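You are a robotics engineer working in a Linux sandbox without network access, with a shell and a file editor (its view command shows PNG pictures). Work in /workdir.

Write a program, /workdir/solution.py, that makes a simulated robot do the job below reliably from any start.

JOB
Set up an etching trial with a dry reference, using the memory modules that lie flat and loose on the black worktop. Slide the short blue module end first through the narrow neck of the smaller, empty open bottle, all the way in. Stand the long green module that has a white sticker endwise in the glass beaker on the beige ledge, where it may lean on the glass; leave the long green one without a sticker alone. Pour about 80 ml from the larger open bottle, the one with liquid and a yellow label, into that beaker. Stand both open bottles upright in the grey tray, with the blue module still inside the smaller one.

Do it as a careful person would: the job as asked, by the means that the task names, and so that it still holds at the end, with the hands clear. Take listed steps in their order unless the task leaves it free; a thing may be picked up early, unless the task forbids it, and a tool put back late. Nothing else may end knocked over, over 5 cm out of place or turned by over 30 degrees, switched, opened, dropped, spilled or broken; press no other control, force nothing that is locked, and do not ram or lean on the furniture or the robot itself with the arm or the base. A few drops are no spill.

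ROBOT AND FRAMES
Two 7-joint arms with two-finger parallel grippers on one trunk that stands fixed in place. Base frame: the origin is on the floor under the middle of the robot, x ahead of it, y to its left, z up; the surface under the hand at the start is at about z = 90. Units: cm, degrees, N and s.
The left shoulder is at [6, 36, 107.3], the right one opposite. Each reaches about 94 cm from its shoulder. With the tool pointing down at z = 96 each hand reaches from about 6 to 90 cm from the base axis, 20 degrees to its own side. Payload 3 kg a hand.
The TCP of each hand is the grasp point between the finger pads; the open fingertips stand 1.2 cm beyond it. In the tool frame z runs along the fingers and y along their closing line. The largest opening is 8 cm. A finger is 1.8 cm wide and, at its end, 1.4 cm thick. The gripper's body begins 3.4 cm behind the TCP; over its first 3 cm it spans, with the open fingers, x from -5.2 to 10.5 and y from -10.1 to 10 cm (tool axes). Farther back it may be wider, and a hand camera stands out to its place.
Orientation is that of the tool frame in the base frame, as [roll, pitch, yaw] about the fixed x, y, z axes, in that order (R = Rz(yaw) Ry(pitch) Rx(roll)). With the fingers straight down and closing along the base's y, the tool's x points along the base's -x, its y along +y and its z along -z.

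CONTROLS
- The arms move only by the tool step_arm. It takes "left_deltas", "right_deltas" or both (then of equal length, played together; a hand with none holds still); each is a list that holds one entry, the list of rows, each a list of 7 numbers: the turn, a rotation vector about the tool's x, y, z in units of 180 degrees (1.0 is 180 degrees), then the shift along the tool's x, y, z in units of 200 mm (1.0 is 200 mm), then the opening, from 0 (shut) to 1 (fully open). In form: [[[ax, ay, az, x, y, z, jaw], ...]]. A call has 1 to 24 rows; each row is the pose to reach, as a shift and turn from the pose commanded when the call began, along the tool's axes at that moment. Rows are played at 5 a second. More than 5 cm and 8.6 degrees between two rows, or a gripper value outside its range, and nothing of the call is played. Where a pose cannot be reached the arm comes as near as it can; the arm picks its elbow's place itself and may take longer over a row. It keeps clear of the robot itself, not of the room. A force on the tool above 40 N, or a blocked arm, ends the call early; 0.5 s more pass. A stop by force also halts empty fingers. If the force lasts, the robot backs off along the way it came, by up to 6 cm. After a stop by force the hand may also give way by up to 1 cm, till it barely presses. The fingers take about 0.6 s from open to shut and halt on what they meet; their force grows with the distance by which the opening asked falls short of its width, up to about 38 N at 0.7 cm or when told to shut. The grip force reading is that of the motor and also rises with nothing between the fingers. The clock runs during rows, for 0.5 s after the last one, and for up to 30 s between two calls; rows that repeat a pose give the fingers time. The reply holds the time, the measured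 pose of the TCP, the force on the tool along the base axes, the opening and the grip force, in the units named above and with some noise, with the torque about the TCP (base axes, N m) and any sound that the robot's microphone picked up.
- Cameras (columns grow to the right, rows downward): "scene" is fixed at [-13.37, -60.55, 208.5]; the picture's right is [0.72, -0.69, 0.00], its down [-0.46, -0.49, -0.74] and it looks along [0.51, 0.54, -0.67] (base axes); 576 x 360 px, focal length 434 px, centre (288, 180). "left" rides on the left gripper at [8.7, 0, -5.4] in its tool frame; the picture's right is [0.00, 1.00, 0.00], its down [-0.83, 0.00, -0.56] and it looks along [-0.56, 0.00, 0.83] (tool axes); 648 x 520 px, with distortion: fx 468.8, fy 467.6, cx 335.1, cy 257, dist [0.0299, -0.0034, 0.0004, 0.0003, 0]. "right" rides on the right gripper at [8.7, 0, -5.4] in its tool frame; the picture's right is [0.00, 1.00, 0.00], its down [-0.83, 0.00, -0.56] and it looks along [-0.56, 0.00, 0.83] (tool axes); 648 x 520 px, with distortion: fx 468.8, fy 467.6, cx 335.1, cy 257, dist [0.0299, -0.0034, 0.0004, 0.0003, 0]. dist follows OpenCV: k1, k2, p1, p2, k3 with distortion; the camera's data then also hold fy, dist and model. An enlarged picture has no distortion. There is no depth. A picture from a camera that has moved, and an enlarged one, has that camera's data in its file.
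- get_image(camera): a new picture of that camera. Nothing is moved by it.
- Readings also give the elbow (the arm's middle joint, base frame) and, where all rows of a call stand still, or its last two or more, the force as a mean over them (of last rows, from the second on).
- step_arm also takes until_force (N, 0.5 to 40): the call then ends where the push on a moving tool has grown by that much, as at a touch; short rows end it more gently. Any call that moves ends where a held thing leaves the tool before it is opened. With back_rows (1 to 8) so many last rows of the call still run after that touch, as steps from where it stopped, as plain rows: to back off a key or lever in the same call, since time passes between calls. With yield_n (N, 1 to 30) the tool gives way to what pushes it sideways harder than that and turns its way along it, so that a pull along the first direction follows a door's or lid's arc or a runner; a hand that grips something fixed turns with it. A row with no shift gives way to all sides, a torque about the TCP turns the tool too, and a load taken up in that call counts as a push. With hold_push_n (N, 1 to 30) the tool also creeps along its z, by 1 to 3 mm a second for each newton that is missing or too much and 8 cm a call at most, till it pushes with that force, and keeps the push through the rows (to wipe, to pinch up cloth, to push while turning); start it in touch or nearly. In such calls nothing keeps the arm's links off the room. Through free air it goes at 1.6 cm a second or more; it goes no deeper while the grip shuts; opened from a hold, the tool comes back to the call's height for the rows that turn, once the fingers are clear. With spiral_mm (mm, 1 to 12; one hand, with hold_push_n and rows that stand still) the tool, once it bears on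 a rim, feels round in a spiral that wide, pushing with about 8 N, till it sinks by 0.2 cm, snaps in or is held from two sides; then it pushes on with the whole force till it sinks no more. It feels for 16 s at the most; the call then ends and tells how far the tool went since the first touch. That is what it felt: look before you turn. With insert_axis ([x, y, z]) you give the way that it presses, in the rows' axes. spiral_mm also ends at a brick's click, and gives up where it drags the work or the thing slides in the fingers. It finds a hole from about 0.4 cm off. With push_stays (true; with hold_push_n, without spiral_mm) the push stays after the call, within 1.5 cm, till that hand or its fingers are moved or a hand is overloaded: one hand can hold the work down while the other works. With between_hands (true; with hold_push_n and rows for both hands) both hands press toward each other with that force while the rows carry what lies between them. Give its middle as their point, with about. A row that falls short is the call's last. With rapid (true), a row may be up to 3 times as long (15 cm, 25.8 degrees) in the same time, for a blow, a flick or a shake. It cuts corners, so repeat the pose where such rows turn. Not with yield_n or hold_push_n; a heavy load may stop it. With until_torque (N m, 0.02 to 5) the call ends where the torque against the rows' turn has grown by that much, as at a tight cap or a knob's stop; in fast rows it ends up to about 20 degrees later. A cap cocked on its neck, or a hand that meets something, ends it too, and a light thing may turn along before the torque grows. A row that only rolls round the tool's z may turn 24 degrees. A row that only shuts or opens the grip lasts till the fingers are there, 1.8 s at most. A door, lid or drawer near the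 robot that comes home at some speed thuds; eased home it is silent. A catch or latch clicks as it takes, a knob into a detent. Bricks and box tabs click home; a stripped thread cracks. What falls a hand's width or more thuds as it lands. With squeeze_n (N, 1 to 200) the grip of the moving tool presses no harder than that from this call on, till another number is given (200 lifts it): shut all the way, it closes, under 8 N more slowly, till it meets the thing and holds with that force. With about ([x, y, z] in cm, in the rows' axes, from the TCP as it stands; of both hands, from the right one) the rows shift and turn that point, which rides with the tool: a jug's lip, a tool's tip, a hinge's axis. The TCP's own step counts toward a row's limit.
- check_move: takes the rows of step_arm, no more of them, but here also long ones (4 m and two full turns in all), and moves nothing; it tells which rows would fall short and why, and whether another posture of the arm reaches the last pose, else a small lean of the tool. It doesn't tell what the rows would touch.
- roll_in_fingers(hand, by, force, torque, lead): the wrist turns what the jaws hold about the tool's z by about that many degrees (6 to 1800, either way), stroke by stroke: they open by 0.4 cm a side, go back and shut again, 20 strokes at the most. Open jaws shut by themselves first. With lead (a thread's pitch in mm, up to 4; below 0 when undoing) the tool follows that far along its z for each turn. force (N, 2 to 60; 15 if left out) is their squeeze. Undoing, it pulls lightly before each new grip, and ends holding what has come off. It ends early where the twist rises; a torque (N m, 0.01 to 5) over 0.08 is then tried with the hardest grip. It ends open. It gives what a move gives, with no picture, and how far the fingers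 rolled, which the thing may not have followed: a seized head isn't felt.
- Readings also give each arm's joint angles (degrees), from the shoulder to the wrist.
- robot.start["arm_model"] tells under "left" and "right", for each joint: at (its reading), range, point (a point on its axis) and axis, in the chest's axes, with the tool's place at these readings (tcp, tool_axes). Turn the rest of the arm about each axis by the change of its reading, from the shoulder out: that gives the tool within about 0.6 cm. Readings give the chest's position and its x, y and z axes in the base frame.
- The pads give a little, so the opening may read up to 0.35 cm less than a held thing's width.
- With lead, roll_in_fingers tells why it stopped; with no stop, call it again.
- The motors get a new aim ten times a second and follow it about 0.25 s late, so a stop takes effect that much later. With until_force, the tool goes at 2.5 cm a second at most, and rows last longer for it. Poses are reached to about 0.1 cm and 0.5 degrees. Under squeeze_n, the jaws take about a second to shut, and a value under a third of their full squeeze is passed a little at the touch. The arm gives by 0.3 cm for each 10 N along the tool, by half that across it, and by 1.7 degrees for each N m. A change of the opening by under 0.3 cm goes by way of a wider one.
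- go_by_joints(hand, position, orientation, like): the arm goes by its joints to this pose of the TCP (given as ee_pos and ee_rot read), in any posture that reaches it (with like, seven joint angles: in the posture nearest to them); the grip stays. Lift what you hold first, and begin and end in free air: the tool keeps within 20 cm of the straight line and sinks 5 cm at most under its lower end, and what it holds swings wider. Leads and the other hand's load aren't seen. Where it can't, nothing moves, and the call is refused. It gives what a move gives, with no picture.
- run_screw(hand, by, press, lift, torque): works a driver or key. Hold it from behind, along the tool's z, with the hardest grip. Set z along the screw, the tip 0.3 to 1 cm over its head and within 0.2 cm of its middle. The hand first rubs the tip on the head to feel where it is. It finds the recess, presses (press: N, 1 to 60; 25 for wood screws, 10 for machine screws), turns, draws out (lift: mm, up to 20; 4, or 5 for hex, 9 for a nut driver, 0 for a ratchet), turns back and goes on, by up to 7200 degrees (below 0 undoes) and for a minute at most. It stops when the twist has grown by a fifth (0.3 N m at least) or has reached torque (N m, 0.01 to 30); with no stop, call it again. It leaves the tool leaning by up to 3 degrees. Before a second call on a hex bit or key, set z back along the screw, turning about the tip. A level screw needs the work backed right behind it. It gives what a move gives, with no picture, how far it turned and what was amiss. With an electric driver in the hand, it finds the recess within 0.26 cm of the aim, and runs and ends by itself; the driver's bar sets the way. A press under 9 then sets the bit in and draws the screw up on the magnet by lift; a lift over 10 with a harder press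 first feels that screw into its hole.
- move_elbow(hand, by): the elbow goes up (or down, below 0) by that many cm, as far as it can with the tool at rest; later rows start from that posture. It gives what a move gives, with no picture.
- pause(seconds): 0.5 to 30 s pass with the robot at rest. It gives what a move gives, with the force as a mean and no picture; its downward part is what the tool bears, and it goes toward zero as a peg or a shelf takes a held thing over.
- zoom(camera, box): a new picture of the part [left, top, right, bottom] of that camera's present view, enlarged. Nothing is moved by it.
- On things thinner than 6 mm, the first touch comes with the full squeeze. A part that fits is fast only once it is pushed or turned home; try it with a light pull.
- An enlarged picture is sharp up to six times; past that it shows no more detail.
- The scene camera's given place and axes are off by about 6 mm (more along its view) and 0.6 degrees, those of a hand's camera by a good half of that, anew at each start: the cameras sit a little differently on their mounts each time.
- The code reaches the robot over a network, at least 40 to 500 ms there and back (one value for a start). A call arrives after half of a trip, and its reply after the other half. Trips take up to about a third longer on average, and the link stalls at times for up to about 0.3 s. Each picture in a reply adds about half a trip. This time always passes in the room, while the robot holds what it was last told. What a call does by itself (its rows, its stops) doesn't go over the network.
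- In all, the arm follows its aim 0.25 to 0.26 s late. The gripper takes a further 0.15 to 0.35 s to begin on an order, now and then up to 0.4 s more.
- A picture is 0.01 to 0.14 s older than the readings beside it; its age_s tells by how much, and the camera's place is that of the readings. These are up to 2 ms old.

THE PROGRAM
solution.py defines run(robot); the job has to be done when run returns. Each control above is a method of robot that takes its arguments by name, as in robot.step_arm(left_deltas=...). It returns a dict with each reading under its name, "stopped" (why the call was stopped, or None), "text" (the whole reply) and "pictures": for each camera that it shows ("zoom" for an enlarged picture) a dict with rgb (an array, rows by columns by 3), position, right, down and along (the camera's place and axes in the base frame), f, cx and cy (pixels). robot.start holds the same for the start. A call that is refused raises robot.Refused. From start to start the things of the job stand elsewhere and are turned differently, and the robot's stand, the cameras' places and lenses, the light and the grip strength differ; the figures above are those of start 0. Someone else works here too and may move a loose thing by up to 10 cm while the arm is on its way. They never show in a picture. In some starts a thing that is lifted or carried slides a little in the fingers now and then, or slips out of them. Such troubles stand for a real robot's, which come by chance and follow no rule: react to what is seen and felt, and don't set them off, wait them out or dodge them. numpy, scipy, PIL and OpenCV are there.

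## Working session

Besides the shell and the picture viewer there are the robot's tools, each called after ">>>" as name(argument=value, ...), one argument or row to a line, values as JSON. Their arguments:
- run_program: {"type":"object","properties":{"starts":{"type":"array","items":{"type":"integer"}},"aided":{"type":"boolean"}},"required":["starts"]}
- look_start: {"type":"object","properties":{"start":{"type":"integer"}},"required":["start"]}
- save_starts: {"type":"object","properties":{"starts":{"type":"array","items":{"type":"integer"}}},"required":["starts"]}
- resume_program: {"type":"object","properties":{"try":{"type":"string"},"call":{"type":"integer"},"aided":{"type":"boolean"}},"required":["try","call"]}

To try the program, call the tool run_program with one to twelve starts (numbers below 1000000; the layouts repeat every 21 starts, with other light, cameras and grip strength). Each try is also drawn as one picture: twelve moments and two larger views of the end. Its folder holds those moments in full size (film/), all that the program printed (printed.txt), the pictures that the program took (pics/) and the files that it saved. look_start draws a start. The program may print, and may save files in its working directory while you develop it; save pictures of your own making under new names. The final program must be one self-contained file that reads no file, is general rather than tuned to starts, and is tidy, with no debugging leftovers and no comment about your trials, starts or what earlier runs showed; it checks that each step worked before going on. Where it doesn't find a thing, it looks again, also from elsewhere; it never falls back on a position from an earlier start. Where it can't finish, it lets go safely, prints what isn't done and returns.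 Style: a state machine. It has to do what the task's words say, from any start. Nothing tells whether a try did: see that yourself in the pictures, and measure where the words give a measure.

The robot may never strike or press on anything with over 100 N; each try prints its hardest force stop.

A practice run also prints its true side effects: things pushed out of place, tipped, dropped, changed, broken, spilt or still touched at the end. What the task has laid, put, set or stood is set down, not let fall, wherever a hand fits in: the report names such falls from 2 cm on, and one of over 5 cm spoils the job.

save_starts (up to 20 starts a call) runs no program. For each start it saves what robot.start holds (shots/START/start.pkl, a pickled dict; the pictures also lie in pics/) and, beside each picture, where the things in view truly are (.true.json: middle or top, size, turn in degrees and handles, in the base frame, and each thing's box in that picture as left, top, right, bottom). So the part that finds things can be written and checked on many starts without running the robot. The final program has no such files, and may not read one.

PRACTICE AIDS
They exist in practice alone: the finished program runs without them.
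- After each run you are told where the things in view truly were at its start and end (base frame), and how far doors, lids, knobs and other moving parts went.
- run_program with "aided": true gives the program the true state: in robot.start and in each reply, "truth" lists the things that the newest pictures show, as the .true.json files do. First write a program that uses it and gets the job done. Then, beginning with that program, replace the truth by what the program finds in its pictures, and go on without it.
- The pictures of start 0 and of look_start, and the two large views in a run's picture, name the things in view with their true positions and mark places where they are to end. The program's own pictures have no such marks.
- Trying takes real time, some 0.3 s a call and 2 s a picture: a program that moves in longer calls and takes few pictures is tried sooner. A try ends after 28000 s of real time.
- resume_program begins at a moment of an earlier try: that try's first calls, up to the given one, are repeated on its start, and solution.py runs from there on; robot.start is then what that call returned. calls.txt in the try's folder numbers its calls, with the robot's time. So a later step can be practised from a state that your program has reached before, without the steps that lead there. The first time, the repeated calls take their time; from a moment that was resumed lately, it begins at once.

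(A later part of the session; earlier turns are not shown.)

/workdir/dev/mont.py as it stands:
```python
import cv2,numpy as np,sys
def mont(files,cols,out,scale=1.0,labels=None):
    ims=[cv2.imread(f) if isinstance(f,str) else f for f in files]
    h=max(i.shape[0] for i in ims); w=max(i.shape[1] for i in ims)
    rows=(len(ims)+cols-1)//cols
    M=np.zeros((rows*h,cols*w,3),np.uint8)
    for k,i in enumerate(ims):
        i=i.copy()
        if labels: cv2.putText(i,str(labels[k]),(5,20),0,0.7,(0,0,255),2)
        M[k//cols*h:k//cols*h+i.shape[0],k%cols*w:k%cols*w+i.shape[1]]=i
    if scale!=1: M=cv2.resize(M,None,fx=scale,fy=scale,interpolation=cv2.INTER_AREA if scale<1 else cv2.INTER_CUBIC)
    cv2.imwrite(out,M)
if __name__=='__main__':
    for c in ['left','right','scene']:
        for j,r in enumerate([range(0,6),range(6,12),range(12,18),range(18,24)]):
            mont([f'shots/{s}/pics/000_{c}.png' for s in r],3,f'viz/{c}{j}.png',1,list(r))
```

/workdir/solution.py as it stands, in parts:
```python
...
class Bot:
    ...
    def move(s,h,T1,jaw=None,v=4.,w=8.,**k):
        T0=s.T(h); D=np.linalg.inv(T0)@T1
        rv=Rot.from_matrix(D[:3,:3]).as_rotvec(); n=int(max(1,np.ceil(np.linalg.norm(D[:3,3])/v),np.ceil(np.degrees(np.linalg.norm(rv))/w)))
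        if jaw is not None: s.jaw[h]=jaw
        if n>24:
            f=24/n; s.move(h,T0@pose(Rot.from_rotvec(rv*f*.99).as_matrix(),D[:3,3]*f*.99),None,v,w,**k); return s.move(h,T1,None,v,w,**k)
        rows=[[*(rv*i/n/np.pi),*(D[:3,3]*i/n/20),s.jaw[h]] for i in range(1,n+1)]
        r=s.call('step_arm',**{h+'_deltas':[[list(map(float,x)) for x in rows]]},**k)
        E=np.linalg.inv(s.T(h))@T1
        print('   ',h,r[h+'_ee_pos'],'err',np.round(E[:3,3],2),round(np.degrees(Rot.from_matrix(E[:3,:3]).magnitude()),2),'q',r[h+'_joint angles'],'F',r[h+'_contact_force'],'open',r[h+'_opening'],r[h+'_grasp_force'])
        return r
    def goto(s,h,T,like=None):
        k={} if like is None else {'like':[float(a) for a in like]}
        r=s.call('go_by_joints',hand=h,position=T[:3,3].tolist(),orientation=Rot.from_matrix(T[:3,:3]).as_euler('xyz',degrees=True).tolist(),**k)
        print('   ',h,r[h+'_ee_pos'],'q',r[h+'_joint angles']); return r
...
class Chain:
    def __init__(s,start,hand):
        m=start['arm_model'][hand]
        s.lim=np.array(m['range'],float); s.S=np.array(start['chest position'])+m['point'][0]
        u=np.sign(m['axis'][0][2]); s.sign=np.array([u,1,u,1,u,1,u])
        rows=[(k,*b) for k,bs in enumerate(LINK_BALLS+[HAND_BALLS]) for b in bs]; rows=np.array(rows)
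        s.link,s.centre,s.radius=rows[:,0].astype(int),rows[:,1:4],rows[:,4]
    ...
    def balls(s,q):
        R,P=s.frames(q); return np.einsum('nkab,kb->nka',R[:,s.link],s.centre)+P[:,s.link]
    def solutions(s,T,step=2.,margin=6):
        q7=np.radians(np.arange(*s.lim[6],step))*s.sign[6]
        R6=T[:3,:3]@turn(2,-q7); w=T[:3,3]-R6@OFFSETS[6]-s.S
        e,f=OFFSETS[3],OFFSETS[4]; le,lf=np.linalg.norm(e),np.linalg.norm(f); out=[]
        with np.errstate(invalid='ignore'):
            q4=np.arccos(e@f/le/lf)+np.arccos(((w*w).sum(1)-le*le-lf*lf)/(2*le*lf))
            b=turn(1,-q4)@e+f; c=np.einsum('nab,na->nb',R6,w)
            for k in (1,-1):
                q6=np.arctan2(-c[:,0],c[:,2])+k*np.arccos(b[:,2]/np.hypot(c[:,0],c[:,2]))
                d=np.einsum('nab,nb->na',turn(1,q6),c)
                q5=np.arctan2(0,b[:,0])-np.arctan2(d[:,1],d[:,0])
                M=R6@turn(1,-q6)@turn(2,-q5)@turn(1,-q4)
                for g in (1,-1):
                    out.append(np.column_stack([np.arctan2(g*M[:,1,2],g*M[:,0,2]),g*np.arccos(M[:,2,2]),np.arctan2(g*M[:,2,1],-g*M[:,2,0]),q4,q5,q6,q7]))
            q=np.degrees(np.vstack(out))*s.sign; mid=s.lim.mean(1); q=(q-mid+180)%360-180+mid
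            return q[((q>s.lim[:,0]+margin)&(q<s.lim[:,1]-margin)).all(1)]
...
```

```bash
cd /workdir; mkdir -p src; cat > src/a_core.py <<'E'
"""Set up an etching trial: two memory modules, a measured pour, two bottles into the tray.

Units are cm and degrees. Poses are 4 x 4 matrices in the robot's base frame.
"""
from collections import Counter, namedtuple

import cv2
import numpy as np
from scipy import ndimage, optimize
from scipy.spatial.transform import Rotation

UP = np.array([0.0, 0.0, 1.0])
TABLE = 90.0
FULL_OPENING = 8.0
FINGER_TIP, FINGER_HALF_WIDTH = 1.2, 0.9

# Glassware: outline as (height, outer radius), and the radius of the opening.
Glass = namedtuple("Glass", "outline bore height radius")
GLASS = {
    "sample": Glass([(0, 2.8), (4.7, 2.8), (6.1, 2.05), (6.6, 2.35), (7.1, 2.03), (9.35, 2.03)], 1.62, 9.35, 2.8),
    "etchant": Glass([(0, 3.6), (8.1, 3.6), (10.5, 2.05), (11, 2.35), (11.5, 2.03), (13.7, 2.03)], 1.62, 13.7, 3.6),
    "beaker": Glass([(0, 3.4), (9.1, 3.4), (9.5, 3.55)], 3.29, 9.5, 3.6),
}
GLASS_FLOOR = 0.4
TRAY_LENGTH, TRAY_WIDTH, TRAY_HEIGHT = 19.0, 12.4, 3.2
MODULE_SIZE = {"blue": (6.76, 3.0), "green": (13.33, 3.15)}


class Trouble(Exception):
    """A step did not work; the state machine decides how to go on."""


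# ---------------------------------------------------------------- geometry

def unit(v):
    return np.asarray(v, float) / np.linalg.norm(v)


def heading(degrees):
    return np.array([np.cos(np.radians(degrees)), np.sin(np.radians(degrees)), 0.0])


def bearing(v):
    return np.degrees(np.arctan2(v[1], v[0]))


def wrap(degrees):
    return (degrees + 180) % 360 - 180


def pose(rotation=np.eye(3), position=(0, 0, 0)):
    T = np.eye(4)
    T[:3, :3], T[:3, 3] = rotation, position
    return T


def spin(axis, degrees):
    return Rotation.from_rotvec(unit(axis) * np.radians(degrees)).as_matrix()


def axes(z, x_hint):
    y = unit(np.cross(z, x_hint))
    return np.column_stack([np.cross(y, unit(z)), y, unit(z)])


def shifted(T, by):
    return pose(T[:3, :3], T[:3, 3] + by)


def apply(T, points):
    return np.asarray(points, float) @ T[:3, :3].T + T[:3, 3]


def rotation_between(A, B):
    return Rotation.from_matrix(B[:3, :3] @ A[:3, :3].T).as_rotvec()


def gap(A, B):
    """Distance and angle between two poses."""
    return np.linalg.norm(B[:3, 3] - A[:3, 3]), np.degrees(np.linalg.norm(rotation_between(A, B)))


def blend(A, B, share):
    turned = Rotation.from_rotvec(rotation_between(A, B) * share).as_matrix()
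    return pose(turned @ A[:3, :3], A[:3, 3] + share * (B[:3, 3] - A[:3, 3]))


def densify(poses, step, turn):
    """The path through the poses in steps of at most that length and angle."""
    path = [poses[0]]
    for A, B in zip(poses, poses[1:]):
        count = int(np.ceil(max(np.divide(gap(A, B), (step, turn)).max(), 1e-6)))
        path += [blend(A, B, k / count) for k in range(1, count + 1)]
    return path


def axis_turns(axis, radians):
    """Rotation matrices about a coordinate axis, one for each angle."""
    i, j = (axis + 1) % 3, (axis + 2) % 3
    R = np.zeros(np.shape(radians) + (3, 3))
    R[..., axis, axis] = 1
    R[..., i, i] = R[..., j, j] = np.cos(radians)
    R[..., j, i] = np.sin(radians)
    R[..., i, j] = -R[..., j, i]
    return R
E
cat > src/b_arm.py <<'E'


# ---------------------------------------------------------------- arm model

JOINT_AXES = (2, 1, 2, 1, 2, 1, 2)
JOINT_OFFSETS = np.array([[0, 0, 0], [0, 0, 0], [0, 0, 0], [8.25, 0, 31.6], [-8.25, 0, 38.4],
                          [0, 0, 0], [-8.8, 0, 20.7]])
# Balls (x, y, z, radius) that enclose the right arm's links, in the frame of the joint before each.
LINK_BALLS = [
    [(0, -6, 0, 7), (0, 0, -10, 7), (0, 0, -20, 7)],
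    [(0, 6, 0, 7), (0, 2, 7, 7), (0, 0, 16, 7)],
    [(0, 0, 23, 7), (5, 2, 29, 7), (8.25, 5, 31.6, 6.5)],
    [(0, -5, 0, 6.5), (-4, -1, 4, 7), (-8.25, 0, 9, 7)],
    [(0, 0, -22, 6.5), (0, 4, -17, 6), (0, 7.5, -12, 4.8), (0, 9, -6.5, 4.8), (0, 8, 0, 6), (0, 3.5, 0, 6)],
    [(0, 0, 0, 6), (-4.5, 0, -1, 5.8), (-8.8, 0, -3.5, 5.8), (-8.8, 0, 1.5, 5.4)],
]
HAND_BALLS = np.array(
    [(0, y, z, 2.3) for y in np.linspace(-8.2, 8.2, 8) for z in (-5.3, -8.4)]
    + [(0, y, -12, 2.6) for y in (-7.5, 7.5)]
    + [(0, 0, -14.5, 4.8), (-3.8, 0, -5.6, 2), (-3.8, 0, -7, 2), (5.5, 0, -8, 1.7), (9.25, 0, -6.4, 2.1)])
TOOL_LINK = 6


class Chain:
    """Kinematics of one arm; the left one is the mirror image of the right one."""

    def __init__(self, start, side):
        model = start["arm_model"][side]
        self.limits = np.array(model["range"], float)
        self.shoulder = np.add(start["chest position"], model["point"][0])
        mirror = np.sign(model["axis"][0][2])
        self.signs = np.array([mirror, 1] * 3 + [mirror])
        self.ball_links = [link for link, balls in enumerate(LINK_BALLS) for _ in balls]
        self.link_balls = np.vstack(LINK_BALLS) * (1, mirror, 1, 1)

    def frames(self, postures):
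        angles = np.radians(np.atleast_2d(postures) * self.signs)
        R, P = np.zeros((len(angles), 7, 3, 3)), np.zeros((len(angles), 7, 3))
        rotation, position = np.eye(3), self.shoulder
        for j, axis in enumerate(JOINT_AXES):
            position = position + rotation @ JOINT_OFFSETS[j]
            rotation = rotation @ axis_turns(axis, angles[:, j])
            R[:, j], P[:, j] = rotation, position
        return R, P

    def tool(self, posture):
        R, P = self.frames(posture)
        return pose(R[0, TOOL_LINK], P[0, TOOL_LINK])

    def balls(self, postures, tool_balls):
        """Centres of the balls in each posture, and their radii."""
        R, P = self.frames(postures)
        links = self.ball_links + [TOOL_LINK] * len(tool_balls)
        local = np.vstack([self.link_balls, tool_balls])
        return np.einsum("nkab,kb->nka", R[:, links], local[:, :3]) + P[:, links], local[:, 3]

    def slack(self, postures):
        """Degrees left to the nearest joint limit or to a stretched elbow."""
        to_limit = np.minimum(postures - self.limits[:, 0], self.limits[:, 1] - postures).min(-1)
        return np.minimum(to_limit, postures[..., 3] - 32)

    def postures(self, T):
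        """Postures that reach a tool pose: closed form, for a sweep of the last joint."""
        upper, fore, wrist = JOINT_OFFSETS[[3, 4, 6]]
        a, b = np.linalg.norm(upper), np.linalg.norm(fore)
        q7 = np.radians(np.arange(*self.limits[6], 3.0)) * self.signs[6]
        R6 = T[:3, :3] @ axis_turns(2, -q7)
        reach = T[:3, 3] - R6 @ wrist - self.shoulder
        found = []
        with np.errstate(invalid="ignore"):
            q4 = np.arccos(upper @ fore / (a * b)) + np.arccos(((reach ** 2).sum(1) - a * a - b * b) / (2 * a * b))
            in4, in6 = axis_turns(1, -q4) @ upper + fore, np.einsum("nab,na->nb", R6, reach)
            for flip in (1, -1):
                q6 = np.arctan2(-in6[:, 0], in6[:, 2]) + flip * np.arccos(in4[:, 2] / np.hypot(in6[:, 0], in6[:, 2]))
                in5 = np.einsum("nab,nb->na", axis_turns(1, q6), in6)
                q5 = np.arctan2(0, in4[:, 0]) - np.arctan2(in5[:, 1], in5[:, 0])
                M = R6 @ axis_turns(1, -q6) @ axis_turns(2, -q5) @ axis_turns(1, -q4)
                for s in (1, -1):
                    found.append(np.column_stack([np.arctan2(s * M[:, 1, 2], s * M[:, 0, 2]), s * np.arccos(M[:, 2, 2]),
                                                  np.arctan2(s * M[:, 2, 1], -s * M[:, 2, 0]), q4, q5, q6, q7]))
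            middle = self.limits.mean(1)
            postures = wrap(np.degrees(np.vstack(found)) * self.signs - middle) + middle
            return postures[self.slack(postures) > 8]

    def track(self, posture, poses):
        """The postures that step_arm passes on its way through the poses; None if it would stall."""
        passed = [np.array(posture, float)]
        for goal in densify([self.tool(posture)] + list(poses), 2.0, 5.0)[1:]:
            q = passed[-1]
            for _ in range(2):
                R, P = self.frames(q)
                joints = R[0, range(7), :, JOINT_AXES] * self.signs[:, None]
                jacobian = np.hstack([np.cross(joints, P[0, TOOL_LINK] - P[0]), joints]).T
                error = np.r_[goal[:3, 3] - P[0, TOOL_LINK], rotation_between(R[0, TOOL_LINK], goal)]
                q = q + np.degrees(jacobian.T @ np.linalg.solve(jacobian @ jacobian.T + 1e-6 * np.eye(6), error))
            if np.abs(q - passed[-1]).max() > 20 or self.slack(q) < min(4, self.slack(passed[0]) - 1):
                return None
            passed.append(q)
        return np.array(passed)


# ---------------------------------------------------------------- room model

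LEDGE_DEPTH = 31.5
FAR = 200.0
# The hood and its fixed equipment as (x from, x to, y from, y to, z from, z to), measured from
# the corner where the ledge's far edge meets the hood's right wall.
HOOD = np.array([
    (-LEDGE_DEPTH, FAR, -10, FAR, -FAR, TABLE - 0.8),    # ledge and worktop
    (-6.5, FAR, -FAR, 0, 0, FAR),                        # right wall
    (-12, 0, -12, 2, 0, 110),                            # plug and cord
    (-6, FAR, -FAR, FAR, 164, FAR),                      # sash
    (19, FAR, 27, FAR, 0, 148),                          # pump, stand and flasks
    (16, 25, 28, 47, 94.5, 101),                         # the pump's hose
    (8.5, 25, 49.5, 62, 0, 99),                          # flow cell
    (4.5, 25, 59.5, 78, 0, 96.5),                        # board rack
    (15, 25, 48, 74, 0, 111),                            # capped bottles
])
MAST = np.array([(-40, -10, -12, 12, 0, 175)])


def box_distance(points, low, high):
    outside = np.maximum(low - points, points - high)
    return np.linalg.norm(np.maximum(outside, 0), axis=-1) + np.minimum(outside.max(-1), 0)


class Room:
    """Where things are, and how near a set of balls comes to them."""

    def __init__(self):
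        self.corner = None      # of the ledge's far edge and the right wall
        self.glass = {}         # name: middle of the foot
        self.tray = None        # pose on the ledge, x along its length
        self.modules = {}       # name: pose of the upper face of a module that lies flat
        self.standing = None    # pose of the green module in the beaker

    def clearance(self, centres, radii, ignore=()):
        boxes = np.vstack([HOOD + np.repeat([*self.corner, 0], 2), MAST])
        distance = box_distance(centres[..., None, :], boxes[:, ::2], boxes[:, 1::2]).min(-1)
        for name, foot in self.glass.items():
            if name not in ignore:
                offset, glass = centres - foot, GLASS[name]
                profile = np.stack([np.hypot(offset[..., 0], offset[..., 1]), offset[..., 2]], -1)
                distance = np.minimum(distance, box_distance(profile, -FAR, (glass.radius, glass.height)))
        solids = {"tray": (self.tray, (TRAY_LENGTH / 2, TRAY_WIDTH / 2, TRAY_HEIGHT)),
                  "green": (self.standing, (*np.divide(MODULE_SIZE["green"], 2), 0.3))}
        for name, (frame, half) in solids.items():
            if frame is not None and name not in ignore:
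                local = apply(np.linalg.inv(frame), centres)
                distance = np.minimum(distance, box_distance(local, -np.array(half), half))
        return (distance - radii).min(-1)


# ---------------------------------------------------------------- moving an arm

SAFE_GAP = 0.8       # least clearance on a path that the tool follows exactly
ROOMY_GAP = 3.5      # clearance that is sought everywhere, and kept on the way between places
Option = namedtuple("Option", "cost poses note", defaults=(None,))


class Arm:
    """One arm: its readings, what it holds, planning and moving."""

    def __init__(self, robot, side, room):
        self.robot, self.side, self.room = robot, side, room
        self.chain = Chain(robot.start, side)
        self.other = None
        self.asked_opening = FULL_OPENING
        self.held = None                  # name of the thing in the fingers
        self.grip = None                  # its pose in the tool frame
        self.load = np.zeros((0, 4))      # balls round it, in its own frame
        self.random = np.random.default_rng(0)
        self.read(robot.start)
        self.home = self.posture

    def read(self, reply):
        self.T = pose(Rotation.from_euler("xyz", reply[f"{self.side}_ee_rot"], degrees=True).as_matrix(),
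                      reply[f"{self.side}_ee_pos"])
        self.posture = np.array(reply[f"{self.side}_joint angles"])
        self.opening = reply[f"{self.side}_opening"]

    def call(self, control, **arguments):
        try:
            reply = getattr(self.robot, control)(**arguments)
        except self.robot.Refused as refusal:
            raise Trouble(f"{control} was refused: {refusal}") from refusal
        self.read(reply)
        self.other.read(reply)
        return reply

    def tool_balls(self, opening=None):
        half = (self.opening if opening is None else opening) / 2
        fingers = [(0, side * (half + out), z, radius) for side in (1, -1)
                   for out, z, radius in ((0.7, 0.1, 1.2), (2.0, -2.2, 1.4))]
        load = np.c_[apply(self.grip, self.load[:, :3]), self.load[:, 3]] if self.held else self.load[:0]
        return np.vstack([HAND_BALLS, fingers, load])

    def clearance(self, postures, balls, ignore=()):
        centres, radii = self.chain.balls(postures, balls)
        theirs, their_radii = self.other.chain.balls(self.other.posture, self.other.tool_balls())
        squares = (centres ** 2).sum(-1)[..., None] + (theirs[0] ** 2).sum(-1) - 2 * centres @ theirs[0].T
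        to_other = (np.sqrt(np.abs(squares)) - radii[:, None] - their_radii).min((1, 2)) - 2
        tool = slice(len(self.chain.ball_links), None)
        to_own = (np.linalg.norm(centres[:, tool, None] - centres[:, None, :7], axis=-1)
                  - radii[tool, None] - radii[:7]).min((1, 2)) - 1
        return np.minimum(self.room.clearance(centres, radii, ignore), np.minimum(to_other, to_own))

    def discomfort(self, postures, balls, ignore):
        """For each posture a cost of being near things or joint limits; infinite when too near."""
        clearance = self.clearance(postures, balls, ignore)
        cost = np.maximum(ROOMY_GAP - clearance, 0) + np.maximum(30 - self.chain.slack(postures), 0) ** 2 / 200
        return np.where(clearance < SAFE_GAP, np.inf, cost)

    def path_cost(self, posture, poses, balls, ignore):
        passed = self.chain.track(posture, poses)
        return (np.inf if passed is None else self.discomfort(passed, balls, ignore).max()), passed

    def plans(self, options, balls, ignore=()):
        """Yield (option, posture at its first pose, posture at its last), the best first."""
        ranked = []
        for option in options:
            tool = np.array([apply(T, balls[:, :3]) for T in option.poses])
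            if self.room.clearance(tool, balls[:, 3], ignore).min() < SAFE_GAP:
                continue
            postures = self.chain.postures(option.poses[-1])
            if not len(postures):
                continue
            travel = np.abs(postures - self.posture).max(1) + np.abs(postures - self.home)[:, :3].max(1)
            costs = option.cost + self.discomfort(postures, balls, ignore) + travel / 120
            for _ in range(3):
                best = costs.argmin()
                if np.isfinite(costs[best]):
                    ranked.append((costs[best], option, postures[best]))
                    costs[np.abs(postures - postures[best]).max(1) < 30] = np.inf
        for _, option, last in sorted(ranked, key=lambda entry: entry[0]):
            cost, passed = self.path_cost(last, option.poses[::-1], balls, ignore)
            if np.isfinite(cost):
                yield option, passed[-1], last

    def route(self, goal):
        """Postures that lead to the goal in straight, clear joint moves (two growing trees)."""
        balls = self.tool_balls()
        ends = np.array([self.posture, goal])
        at_ends = self.clearance(ends, balls)
        if at_ends[1] < SAFE_GAP:
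            return None

        def clear(a, b):
            way = np.linspace(a, b, int(np.abs(b - a).max() / 2) + 2)
            near_ends = (at_ends - 0.3 + np.abs(way[:, None] - ends).max(2) / 8).min(1)
            return (self.clearance(way, balls) >= np.minimum(ROOMY_GAP, near_ends)).all()

        trees = [[ends[0]]], [[ends[1]]]
        way = list(ends) if clear(*ends) else None
        for attempt in range(600):
            if way:
                break
            own, opposite = trees[attempt % 2], trees[1 - attempt % 2]
            aim = self.random.normal(ends[attempt % 2] * 0.5 + self.home * 0.5, 45)
            branch = min(own, key=lambda b: np.linalg.norm(b[-1] - aim))
            node = branch[-1] + (aim - branch[-1]) * min(1, 40 / np.abs(aim - branch[-1]).max())
            if self.chain.slack(node) > 8 and clear(branch[-1], node):
                own.append(branch + [node])
                rest = min(opposite, key=lambda b: np.linalg.norm(b[-1] - node))
                if clear(node, rest[-1]):
                    way = (own[-1] + rest[::-1])[::-1 if attempt % 2 else 1]
        if not way:
            return None
        short = [0]
        while short[-1] < len(way) - 1:
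            short.append(next(k for k in range(len(way) - 1, short[-1], -1)
                              if k == short[-1] + 1 or clear(way[short[-1]], way[k])))
        return [way[k] for k in short[1:]]

    def travel(self, route):
        """Play a route, in pieces whose tool paths are nearly straight."""
        route = list(route)
        while route:
            tips = self.chain.frames(np.linspace(self.posture, route[0], 9))[1][:, TOOL_LINK]
            stray = np.linalg.norm(tips - np.linspace(tips[0], tips[-1], 9), axis=1).max()
            if stray > 12 or tips[:, 2].min() < min(tips[0, 2], tips[-1, 2]) - 3:
                route.insert(0, (self.posture + route[0]) / 2)
                continue
            goal = route.pop(0)
            T = self.chain.tool(goal)
            reply = self.call("go_by_joints", hand=self.side, position=T[:3, 3].tolist(), like=goal.tolist(),
                              orientation=Rotation.from_matrix(T[:3, :3]).as_euler("xyz", degrees=True).tolist())
            self.check(reply)
            if np.abs(self.posture - goal).max() > 25:
                raise Trouble("the arm took another posture than planned")

    def go(self, options, balls=None, ignore=(), accept=None):
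        """Travel to the first pose of the best option that can be carried out; None if there is none."""
        for option, first, last in self.plans(options, self.tool_balls() if balls is None else balls, ignore):
            route = self.route(first) if accept is None or accept(option, last) else None
            if route:
                self.travel(route)
                return option
        return None

    def check(self, reply):
        if reply["stopped"]:
            raise Trouble(f"the {self.side} arm stopped: {reply['stopped']}")

    def play(self, poses, **extras):
        """One step_arm call with a row for each pose."""
        rows = []
        for T in poses:
            step = np.linalg.inv(self.T) @ T
            turn = Rotation.from_matrix(step[:3, :3]).as_rotvec() / np.pi
            rows.append([*turn.tolist(), *(step[:3, 3] / 20).tolist(), self.asked_opening / FULL_OPENING])
        return self.call("step_arm", **{f"{self.side}_deltas": [rows]}, **extras)

    def follow(self, poses, speed=12.0, turn_rate=24.0, **extras):
        """Move the tool through the poses, easing in and out. The speeds are means, a second."""
        fine = 8
        path = densify([self.T] + list(poses), speed / 5 / fine, turn_rate / 5 / fine)
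        for part in np.array_split(np.arange(1, len(path)), int(np.ceil(len(path) / (24 * fine)))):
            count = min(24, int(np.ceil(len(part) / fine)) + 1)
            share = (1 - np.cos(np.pi * np.arange(1, count + 1) / count)) / 2
            self.check(self.play([path[part[0] - 1 + round(s * len(part))] for s in share], **extras))

    def settle(self, T, within=0.04):
        """Work off what is left of the error to a pose."""
        for _ in range(4):
            distance, angle = gap(self.T, T)
            if distance < within and angle < 0.3:
                return
            self.follow([T])

    def feel(self, way, force, step=0.1):
        """Move along a vector until the push has grown by the force. Tells whether it has."""
        path = densify([self.T, shifted(self.T, way)], step, 1)[1:]
        return any(self.play(path[k:k + 24], until_force=force)["stopped"] for k in range(0, len(path), 24))

    def set_opening(self, opening, **extras):
        self.asked_opening = opening
        return self.play([self.T] * 3, **extras)
E
cat > dev/x_common.py <<'E'


import pickle, time, sys
np.set_printoptions(precision=2, suppress=True, linewidth=200)
class Spy:
    def __init__(s, robot): s.r=robot; s.start=robot.start; s.Refused=robot.Refused; s.n=0; s.truth={}; s.note(robot.start)
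    def note(s,r):
        t=r.get('truth') or []
        if isinstance(t,dict): t=t['things']
        for x in t:
            if 'centre' in x and 'size' in x:
                n=x['name']
                if n=='memory module':
                    if x['size'][1]<3.1 or (x['tilt']==90 and x['yaw']==-116): continue
                s.truth[n]=x
    def __getattr__(s,name):
        def f(**k):
            t=time.time(); s.n+=1; r=getattr(s.r,name)(**k); s.note(r)
            h='left' if ('left_deltas' in k or k.get('hand')=='left') else 'right'
            ex={a:b for a,b in k.items() if a not in('left_deltas','right_deltas','position','orientation','like','hand')}
            if 'clock' in r: print(s.n,name,h,ex,'t',r['clock'],'STOP '+r['stopped'] if r['stopped'] else '',r[h+'_ee_pos'],'F',r[h+'_contact_force'],r.get(h+'_mean force',''),'open',r[h+'_opening'],r[h+'_grasp_force'],'q',np.round(r[h+'_joint angles']).astype(int).tolist(),[l for l in r['text'].split('\n') if 'sound' in l or 'hear' in l or 'short' in l] or '')
            else: print(s.n,name,ex)
            return r
        return f
def setup(robot):
    robot=Spy(robot); room=Room(); t=robot.truth
    room.corner=np.array(t['column stand']['centre'][:2])-[98.9,21.9]+[63.2,-43.5]
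    for n,k in dict(sample='sample bottle',etchant='etchant bottle',beaker='lab beaker').items(): room.glass[n]=np.r_[t[k]['centre'][:2],TABLE]
    room.tray=pose(spin(UP,t['laptop tray']['yaw']),np.r_[t['laptop tray']['centre'][:2],TABLE])
    L,R=Arm(robot,'left',room),Arm(robot,'right',room); L.other,R.other=R,L
    return robot,room,L,R
def snap(arm,name,box=None):
    r=arm.robot.get_image(camera=arm.side) if box is None else arm.robot.zoom(camera=arm.side,box=[float(b) for b in box])
    p=dict(r['pictures'][arm.side if box is None else 'zoom']); cv2.imwrite(name+'.png',p['rgb'][...,::-1])
    p['T']={a.side:a.T for a in (arm,arm.other)}; p['opening']=arm.opening; p['truth']=dict(arm.robot.truth); pickle.dump(p,open(name+'.pkl','wb')); return p
CAM=pose(np.column_stack([[0,1,0],[-.8263,0,-.5633],[-.5633,0,.8263]]),[8.65,0,-5.35])
def view_options(target,dirs,dist):
    out=[]
    for d in dirs:
        d=unit(d)
        for roll in range(0,360,30):
            R=spin(d,roll)@axes(-d,[0.3,1,0.01]); out.append(Option(0,[pose(R,np.array(target)+d*dist)@np.linalg.inv(CAM)]))
    return out
def zbox(w,c=(335,257)): return [c[0]-w/2,c[1]-w*.4,c[0]+w/2,c[1]+w*.4]
E
cat > dev/x1.py <<'E'
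def module_grasp(centre,d,L,tilt,s):
    c,sn=np.cos(np.radians(tilt)),np.sin(np.radians(tilt))
    R=axes(d*sn-UP*c,d*c+UP*sn)
    corner=np.array(centre)-d*(L/2-s)
    return pose(R,corner-R@[-FINGER_HALF_WIDTH,0,FINGER_TIP])
def run(robot):
    robot,room,L,R=setup(robot)
    b=robot.truth['laptop memory module']; d=heading(b['yaw'])
    G=module_grasp([*b['centre'][:2],90.45],d,6.76,45,0.9)
    o=R.go([Option(0,[shifted(G,UP*14),shifted(G,UP*4),G])],R.tool_balls(4.4)); print(o)
    R.asked_opening=4.4
    snap(R,'hover')
    R.follow([shifted(G,UP*3)]); R.settle(shifted(G,UP*3))
    snap(R,'pre')
    L.go(view_options(G[:3,3],[heading(a)*np.cos(.4)+UP*np.sin(.4) for a in (130,150,170,190)],30))
    R.follow([shifted(G,UP*.5)]); R.settle(shifted(G,UP*.5))
    print('touch',R.feel(-UP*1.0,2.0,0.04), R.T[:3,3]-G[:3,3])
    R.call('pause',seconds=1); print(R.T[:3,3]-G[:3,3])
    snap(L,'touchL',zbox(110)); snap(R,'touchR')
    R.set_opening(0); R.call('pause',seconds=1)
    snap(L,'gripL',zbox(110)); snap(R,'gripR')
    R.follow([shifted(R.T,UP*1.5)],speed=2)
    snap(L,'liftL',zbox(110)); snap(R,'liftR')
    R.follow([shifted(R.T,UP*12)])
    snap(R,'upR')
    print(robot.truth['laptop memory module'],robot.truth['memory module'])
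E
cat src/a_core.py src/b_arm.py dev/x_common.py dev/x1.py > solution.py
```

```text
(no output)
```

>>> run_program(
  starts=[0],
  aided=true,
)

```text
start 0: the program ran to its end; ended at 32 s after 28 calls; force stops 0; side effects: laptop memory is still touched; picture: runs/007_start0/film.png
truly, at the start (base frame, cm): laptop memory module middle [68.6, -5.7, 90.5], turned 72.0 degrees; sample bottle top [60.2, -25.4, 90.4], turned -2.0 degrees; column stand middle [98.9, 21.9, 118.0], turned -90.0 degrees; memory module middle [70.1, -4.0, 90.2], turned -99.0 degrees; beaker top [58.4, 2.9, 90.4], turned -142.0 degrees; etchant bottle middle [48.7, 22.3, 96.8], turned 178.0 degrees; lab beaker middle [58.5, 3.0, 94.7], turned -142.0 degrees; laptop tray middle [39.4, -18.2, 91.6], turned 82.0 degrees; sample bottle middle [60.2, -25.4, 94.7], turned -2.0 degrees; pump plug middle [55.7, -47.7, 107.0], turned -90.0 degrees; thick silicone tubing middle [82.7, 7.4, 108.7]; luer collar middle [81.8, 6.0, 105.6], turned -84.0 degrees; luer socket middle [81.3, 5.8, 104.8], turned -84.0 degrees; bluish PTFE tubing middle [82.9, 16.7, 105.7]; white vent plug middle [80.8, 19.8, 103.4], turned -90.0 degrees; luer socket middle [84.5, 14.4, 107.0], turned -145.0 degrees
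truly, at the end (base frame, cm): laptop memory module middle [68.6, -5.5, 103.9], turned 75.0 degrees; sample bottle top [60.2, -25.4, 90.4], turned -2.0 degrees; column stand middle [98.9, 21.9, 118.0], turned -90.0 degrees; memory module middle [69.8, -3.8, 90.2], turned -100.0 degrees; etchant bottle middle [48.7, 22.3, 96.8], turned 178.0 degrees; lab beaker middle [58.5, 3.0, 94.7], turned -142.0 degrees; laptop tray middle [39.4, -18.2, 91.6], turned 82.0 degrees; sample bottle middle [60.2, -25.4, 94.7], turned -2.0 degrees; thick silicone tubing middle [80.4, -6.8, 96.9]; memory module middle [73.3, -1.3, 90.1], turned -99.0 degrees; white tube clamp middle [84.8, -6.9, 98.8], turned to -0.0 degrees (shut 0.0, open 60.0); luer socket middle [83.5, 2.4, 101.6], turned -94.0 degrees; luer collar middle [83.2, 2.5, 100.7], turned -94.0 degrees; luer socket middle [81.3, 5.8, 104.8], turned -84.0 degrees; luer collar middle [81.8, 6.0, 105.6], turned -84.0 degrees; thin PTFE tubing middle [78.2, 7.3, 97.2]
truly, parts that move: white tube clamp turns from 0 (shut) to 60 (open) degrees: -0 at the start, -0 to -0 on the way, -0 at the end; zero key slides from 0 (shut) to 2 (open) mm: -0 at the start, -0 to -0 on the way, -0 at the end; tube clamp catch slides from 0 (shut) to 5 (open) mm: -0 at the start, -0 to -0 on the way, -0 at the end
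30, 74] 
8 get_image {'camera': 'right'}
9 go_by_joints left {} t 11.7  [22.71, -13.29, 102.37] F [0.4, -0.6, -0.7]  open 7.99 0.1 q [18, -15, 56, 144, -41, 23, 17] 
10 go_by_joints left {} t 13.7  [51.65, -0.9, 103.45] F [-0.7, 0.3, -0.1]  open 7.99 0.0 q [-18, 1, 57, 132, -56, 24, 40] 
11 step_arm right {} t 14.9  [67.68, -8.29, 92.35] F [-0.1, -0.1, -0.8]  open 4.41 0.1 q [3, 27, 19, 112, 66, 30, 70] 
12 step_arm right {} t 15.8  [67.78, -8.22, 92.51] F [-1.1, 0.7, 0.2]  open 4.41 0.1 q [4, 27, 19, 112, 66, 29, 71] 
13 step_arm right {} t 16.8  [67.78, -8.24, 92.39] F [-0.3, -0.6, -0.3]  open 4.41 0.0 q [4, 28, 19, 111, 65, 30, 71] 
14 step_arm right {} t 17.8  [67.81, -8.29, 92.49] F [-0.4, 0.8, -0.5]  open 4.41 0.0 q [4, 27, 19, 112, 66, 29, 71] 
15 step_arm right {} t 18.7  [67.7, -8.21, 92.49] F [0.1, -0.3, -0.8]  open 4.41 0.0 q [4, 27, 19, 112, 66, 29, 71] 
16 step_arm right {'until_force': 2.0} t 22.8 STOP stopped in row 18 (right hand): the force on the tool changed by as much as was asked; the commanded pose now lies on the row's line, as far along as the tool got [67.82, -8.3, 91.88] F [-0.7, -1.1, 1.2]  open 4.41 0.0 q [4, 28, 19, 112, 66, 28, 70] 
touch True [ 0.05 -0.04 -0.05]
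17 pause right {'seconds': 1} t 24.4  [67.82, -8.3, 91.89] F [0.1, -1.0, 1.2] [-0.19, -0.02, 0.6] open 4.41 0.1 q [4, 28, 19, 112, 66, 28, 70] 
[ 0.05 -0.04 -0.04]
18 zoom {'camera': 'left', 'box': [280.0, 213.0, 390.0, 301.0]}
19 get_image {'camera': 'right'}
20 step_arm right {} t 26.6  [67.82, -8.31, 91.92] F [-0.2, -0.4, -0.9] [-0.04, 0.13, 0.29] open 2.84 38.1 q [4, 28, 19, 112, 66, 29, 70] 
21 pause right {'seconds': 1} t 28.2  [67.82, -8.31, 91.92] F [0.0, -0.4, 0.1] [0.0, 0.11, 0.0] open 2.84 38.0 q [4, 28, 19, 112, 66, 29, 70] 
22 zoom {'camera': 'left', 'box': [280.0, 213.0, 390.0, 301.0]}
23 get_image {'camera': 'right'}
24 step_arm right {} t 30.1  [67.78, -8.29, 93.34] F [-0.3, -0.3, -1.9]  open 2.84 38.2 q [4, 26, 19, 112, 65, 30, 72] 
25 zoom {'camera': 'left', 'box': [280.0, 213.0, 390.0, 301.0]}
26 get_image {'camera': 'right'}
27 step_arm right {} t 32.1  [67.77, -8.23, 105.42] F [0.1, -0.8, 0.7]  open 2.84 38.1 q [5, 15, 16, 111, 56, 38, 86] 
28 get_image {'camera': 'right'}
{'name': 'laptop memory module', 'centre': [68.6, -5.5, 103.9], 'size': [6.8, 3.0, 0.3], 'yaw': 75.0, 'tilt': 2, 'foot_top_z': [103.7, 104.2]} {'name': 'memory module', 'centre': [69.8, -3.8, 90.2], 'size': [13.3, 3.2, 0.3], 'yaw': -100.0, 'tilt': 2, 'foot_top_z': [90.0, 90.4]}
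```

```bash
cd /workdir; head -30 runs/007_start0/printed.txt | cut -c1-220; python3 -c "
import sys; sys.path.insert(0,'dev')
from mont import mont
d='runs/007_start0/'
mont([d+n+'.png' for n in ['hover','pre','touchR','touchL','gripL','liftL','gripR','liftR','upR']],3,'viz/a.png')"
```

```text
1 go_by_joints right {} t 2.7  [67.78, -8.24, 105.94] F [0.5, 0.9, 0.0]  open 7.99 0.0 q [4, 14, 16, 111, 55, 39, 88] 
Option(cost=0, poses=[array([[  0.22,   0.95,   0.22,  67.77],
       [  0.67,  -0.31,   0.67,  -8.26],
       [  0.71,   0.  ,  -0.71, 105.93],
       [  0.  ,   0.  ,   0.  ,   1.  ]]), array([[ 0.22,  0.95,  0.22, 67.77],
       [ 0.67, -0.31,  0.67, -8.26],
       [ 0.71,  0.  , -0.71, 95.93],
       [ 0.  ,  0.  ,  0.  ,  1.  ]]), array([[ 0.22,  0.95,  0.22, 67.77],
       [ 0.67, -0.31,  0.67, -8.26],
       [ 0.71,  0.  , -0.71, 91.93],
       [ 0.  ,  0.  ,  0.  ,  1.  ]])], note=None)
2 get_image {'camera': 'right'}
3 step_arm right {} t 4.7  [67.75, -8.31, 94.86] F [0.2, 0.3, -0.1]  open 4.41 0.1 q [4, 25, 18, 112, 64, 31, 73] 
4 step_arm right {} t 5.6  [67.74, -8.28, 94.96] F [0.0, 0.0, -0.2]  open 4.41 0.1 q [4, 24, 18, 112, 63, 30, 74] 
5 step_arm right {} t 6.6  [67.8, -8.2, 94.93] F [-0.8, -0.1, -0.1]  open 4.41 0.1 q [4, 25, 18, 112, 64, 31, 74] 
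6 step_arm right {} t 7.6  [67.79, -8.33, 95.01] F [-0.5, -0.3, 0.2]  open 4.41 0.0 q [4, 24, 18, 112, 63, 31, 74] 
7 step_arm right {} t 8.6  [67.69, -8.26, 94.88] F [0.7, -0.1, 0.0]  open 4.41 0.0 q [4, 24, 18, 112, 64, 30, 74] 
8 get_image {'camera': 'right'}
9 go_by_joints left {} t 11.7  [22.71, -13.29, 102.37] F [0.4, -0.6, -0.7]  open 7.99 0.1 q [18, -15, 56, 144, -41, 23, 17] 
10 go_by_joints left {} t 13.7  [51.65, -0.9, 103.45] F [-0.7, 0.3, -0.1]  open 7.99 0.0 q [-18, 1, 57, 132, -56, 24, 40] 
11 step_arm right {} t 14.9  [67.68, -8.29, 92.35] F [-0.1, -0.1, -0.8]  open 4.41 0.1 q [3, 27, 19, 112, 66, 30, 70] 
12 step_arm right {} t 15.8  [67.78, -8.22, 92.51] F [-1.1, 0.7, 0.2]  open 4.41 0.1 q [4, 27, 19, 112, 66, 29, 71] 
13 step_arm right {} t 16.8  [67.78, -8.24, 92.39] F [-0.3, -0.6, -0.3]  open 4.41 0.0 q [4, 28, 19, 111, 65, 30, 71] 
14 step_arm right {} t 17.8  [67.81, -8.29, 92.49] F [-0.4, 0.8, -0.5]  open 4.41 0.0 q [4, 27, 19, 112, 66, 29, 71] 
15 step_arm right {} t 18.7  [67.7, -8.21, 92.49] F [0.1, -0.3, -0.8]  open 4.41 0.0 q [4, 27, 19, 112, 66, 29, 71] 
16 step_arm right {'until_force': 2.0} t 22.8 STOP stopped in row 18 (right hand): the force on the tool changed by as much as was asked; the commanded pose now lies on the row's line, as far along as the tool got [67.82
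touch True [ 0.05 -0.04 -0.05]
17 pause right {'seconds': 1} t 24.4  [67.82, -8.3, 91.89] F [0.1, -1.0, 1.2] [-0.19, -0.02, 0.6] open 4.41 0.1 q [4, 28, 19, 112, 66, 28, 70] 
[ 0.05 -0.04 -0.04]
18 zoom {'camera': 'left', 'box': [280.0, 213.0, 390.0, 301.0]}
```

View /workdir/viz/a.png

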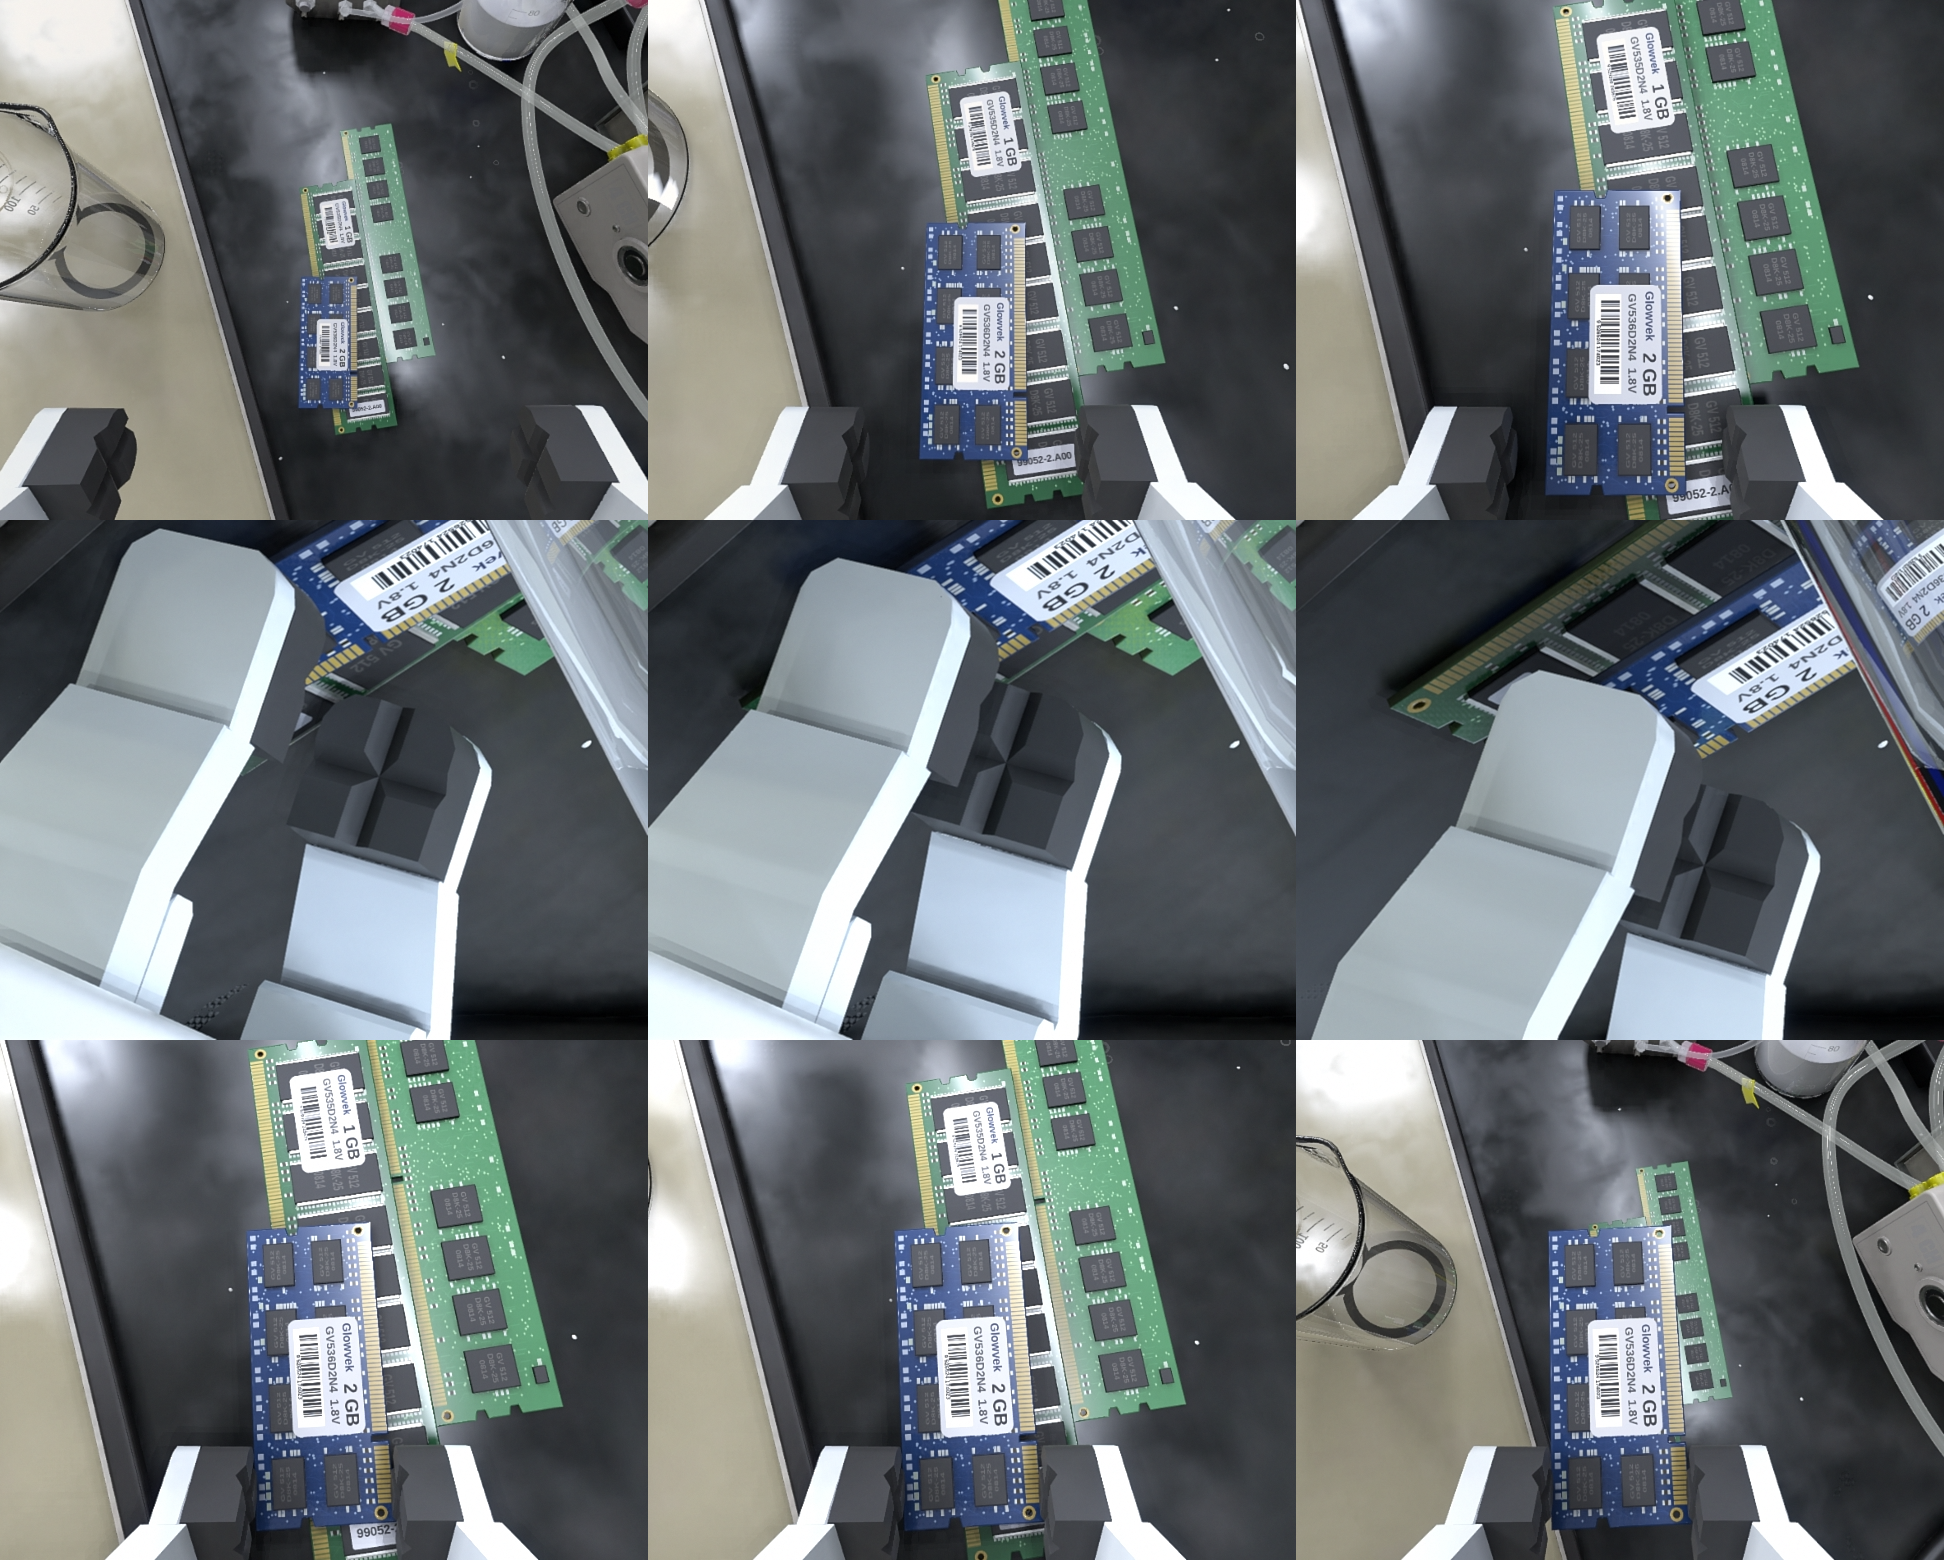

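```bash
cd /workdir; cat > dev/x2.py <<'E'
def run(robot):
    print([k for k in robot.start], list(robot.start['pictures']))
    if 'arm_model' not in robot.start: robot.start['arm_model']=pickle.load(open('/workdir/shots/0/start.pkl','rb'))['arm_model']
    robot=Spy(robot); room=Room(); room.corner=np.array([63.2,-43.5])
    room.glass=dict(sample=np.array([60.2,-25.4,90]),etchant=np.array([48.7,22.3,90]),beaker=np.array([58.4,2.9,90]))
    room.tray=pose(spin(UP,82),[39.4,-18.2,90])
    L,R=Arm(robot,'left',room),Arm(robot,'right',room); L.other,R.other=R,L; R.asked_opening=0
    L.travel(L.route(L.home*0+[11.2, -30.1, -7.3, 122.0, -3.5, 87.8, 5.0]))
    base=R.T; cmd=np.zeros(3); rng=np.random.default_rng(0)
    def rel(d,n=3,hold=0):
        nonlocal cmd
        cmd=cmd+d; s=base[:3,:3].T@d/20
        rows=[[0,0,0,*(s*min(1,(k+1)/n)).tolist(),0] for k in range(n+hold)]
        R.call('step_arm',right_deltas=[rows]); print('      err',(R.T[:3,3]-base[:3,3]-cmd)*10, gap(R.T,base)[1])
    for d in ([0,0,3],[2,0,0],[0,0.05,0],[0,0.05,0],[0,-0.1,0],[0.03,0,0],[0,0,-3]):
        print('MOVE',d); rel(np.array(d,float))
        for k in range(3):
            R.call('pause',seconds=0.5); print('      err',(R.T[:3,3]-base[:3,3]-cmd)*10, gap(R.T,base)[1])
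    for k in range(3): rel(np.zeros(3),1)
    for k in range(3): rel(np.array([0,0,-.8]),12)
E
cat src/a_core.py src/b_arm.py dev/x_common.py dev/x2.py > solution.py
```

```text
(no output)
```

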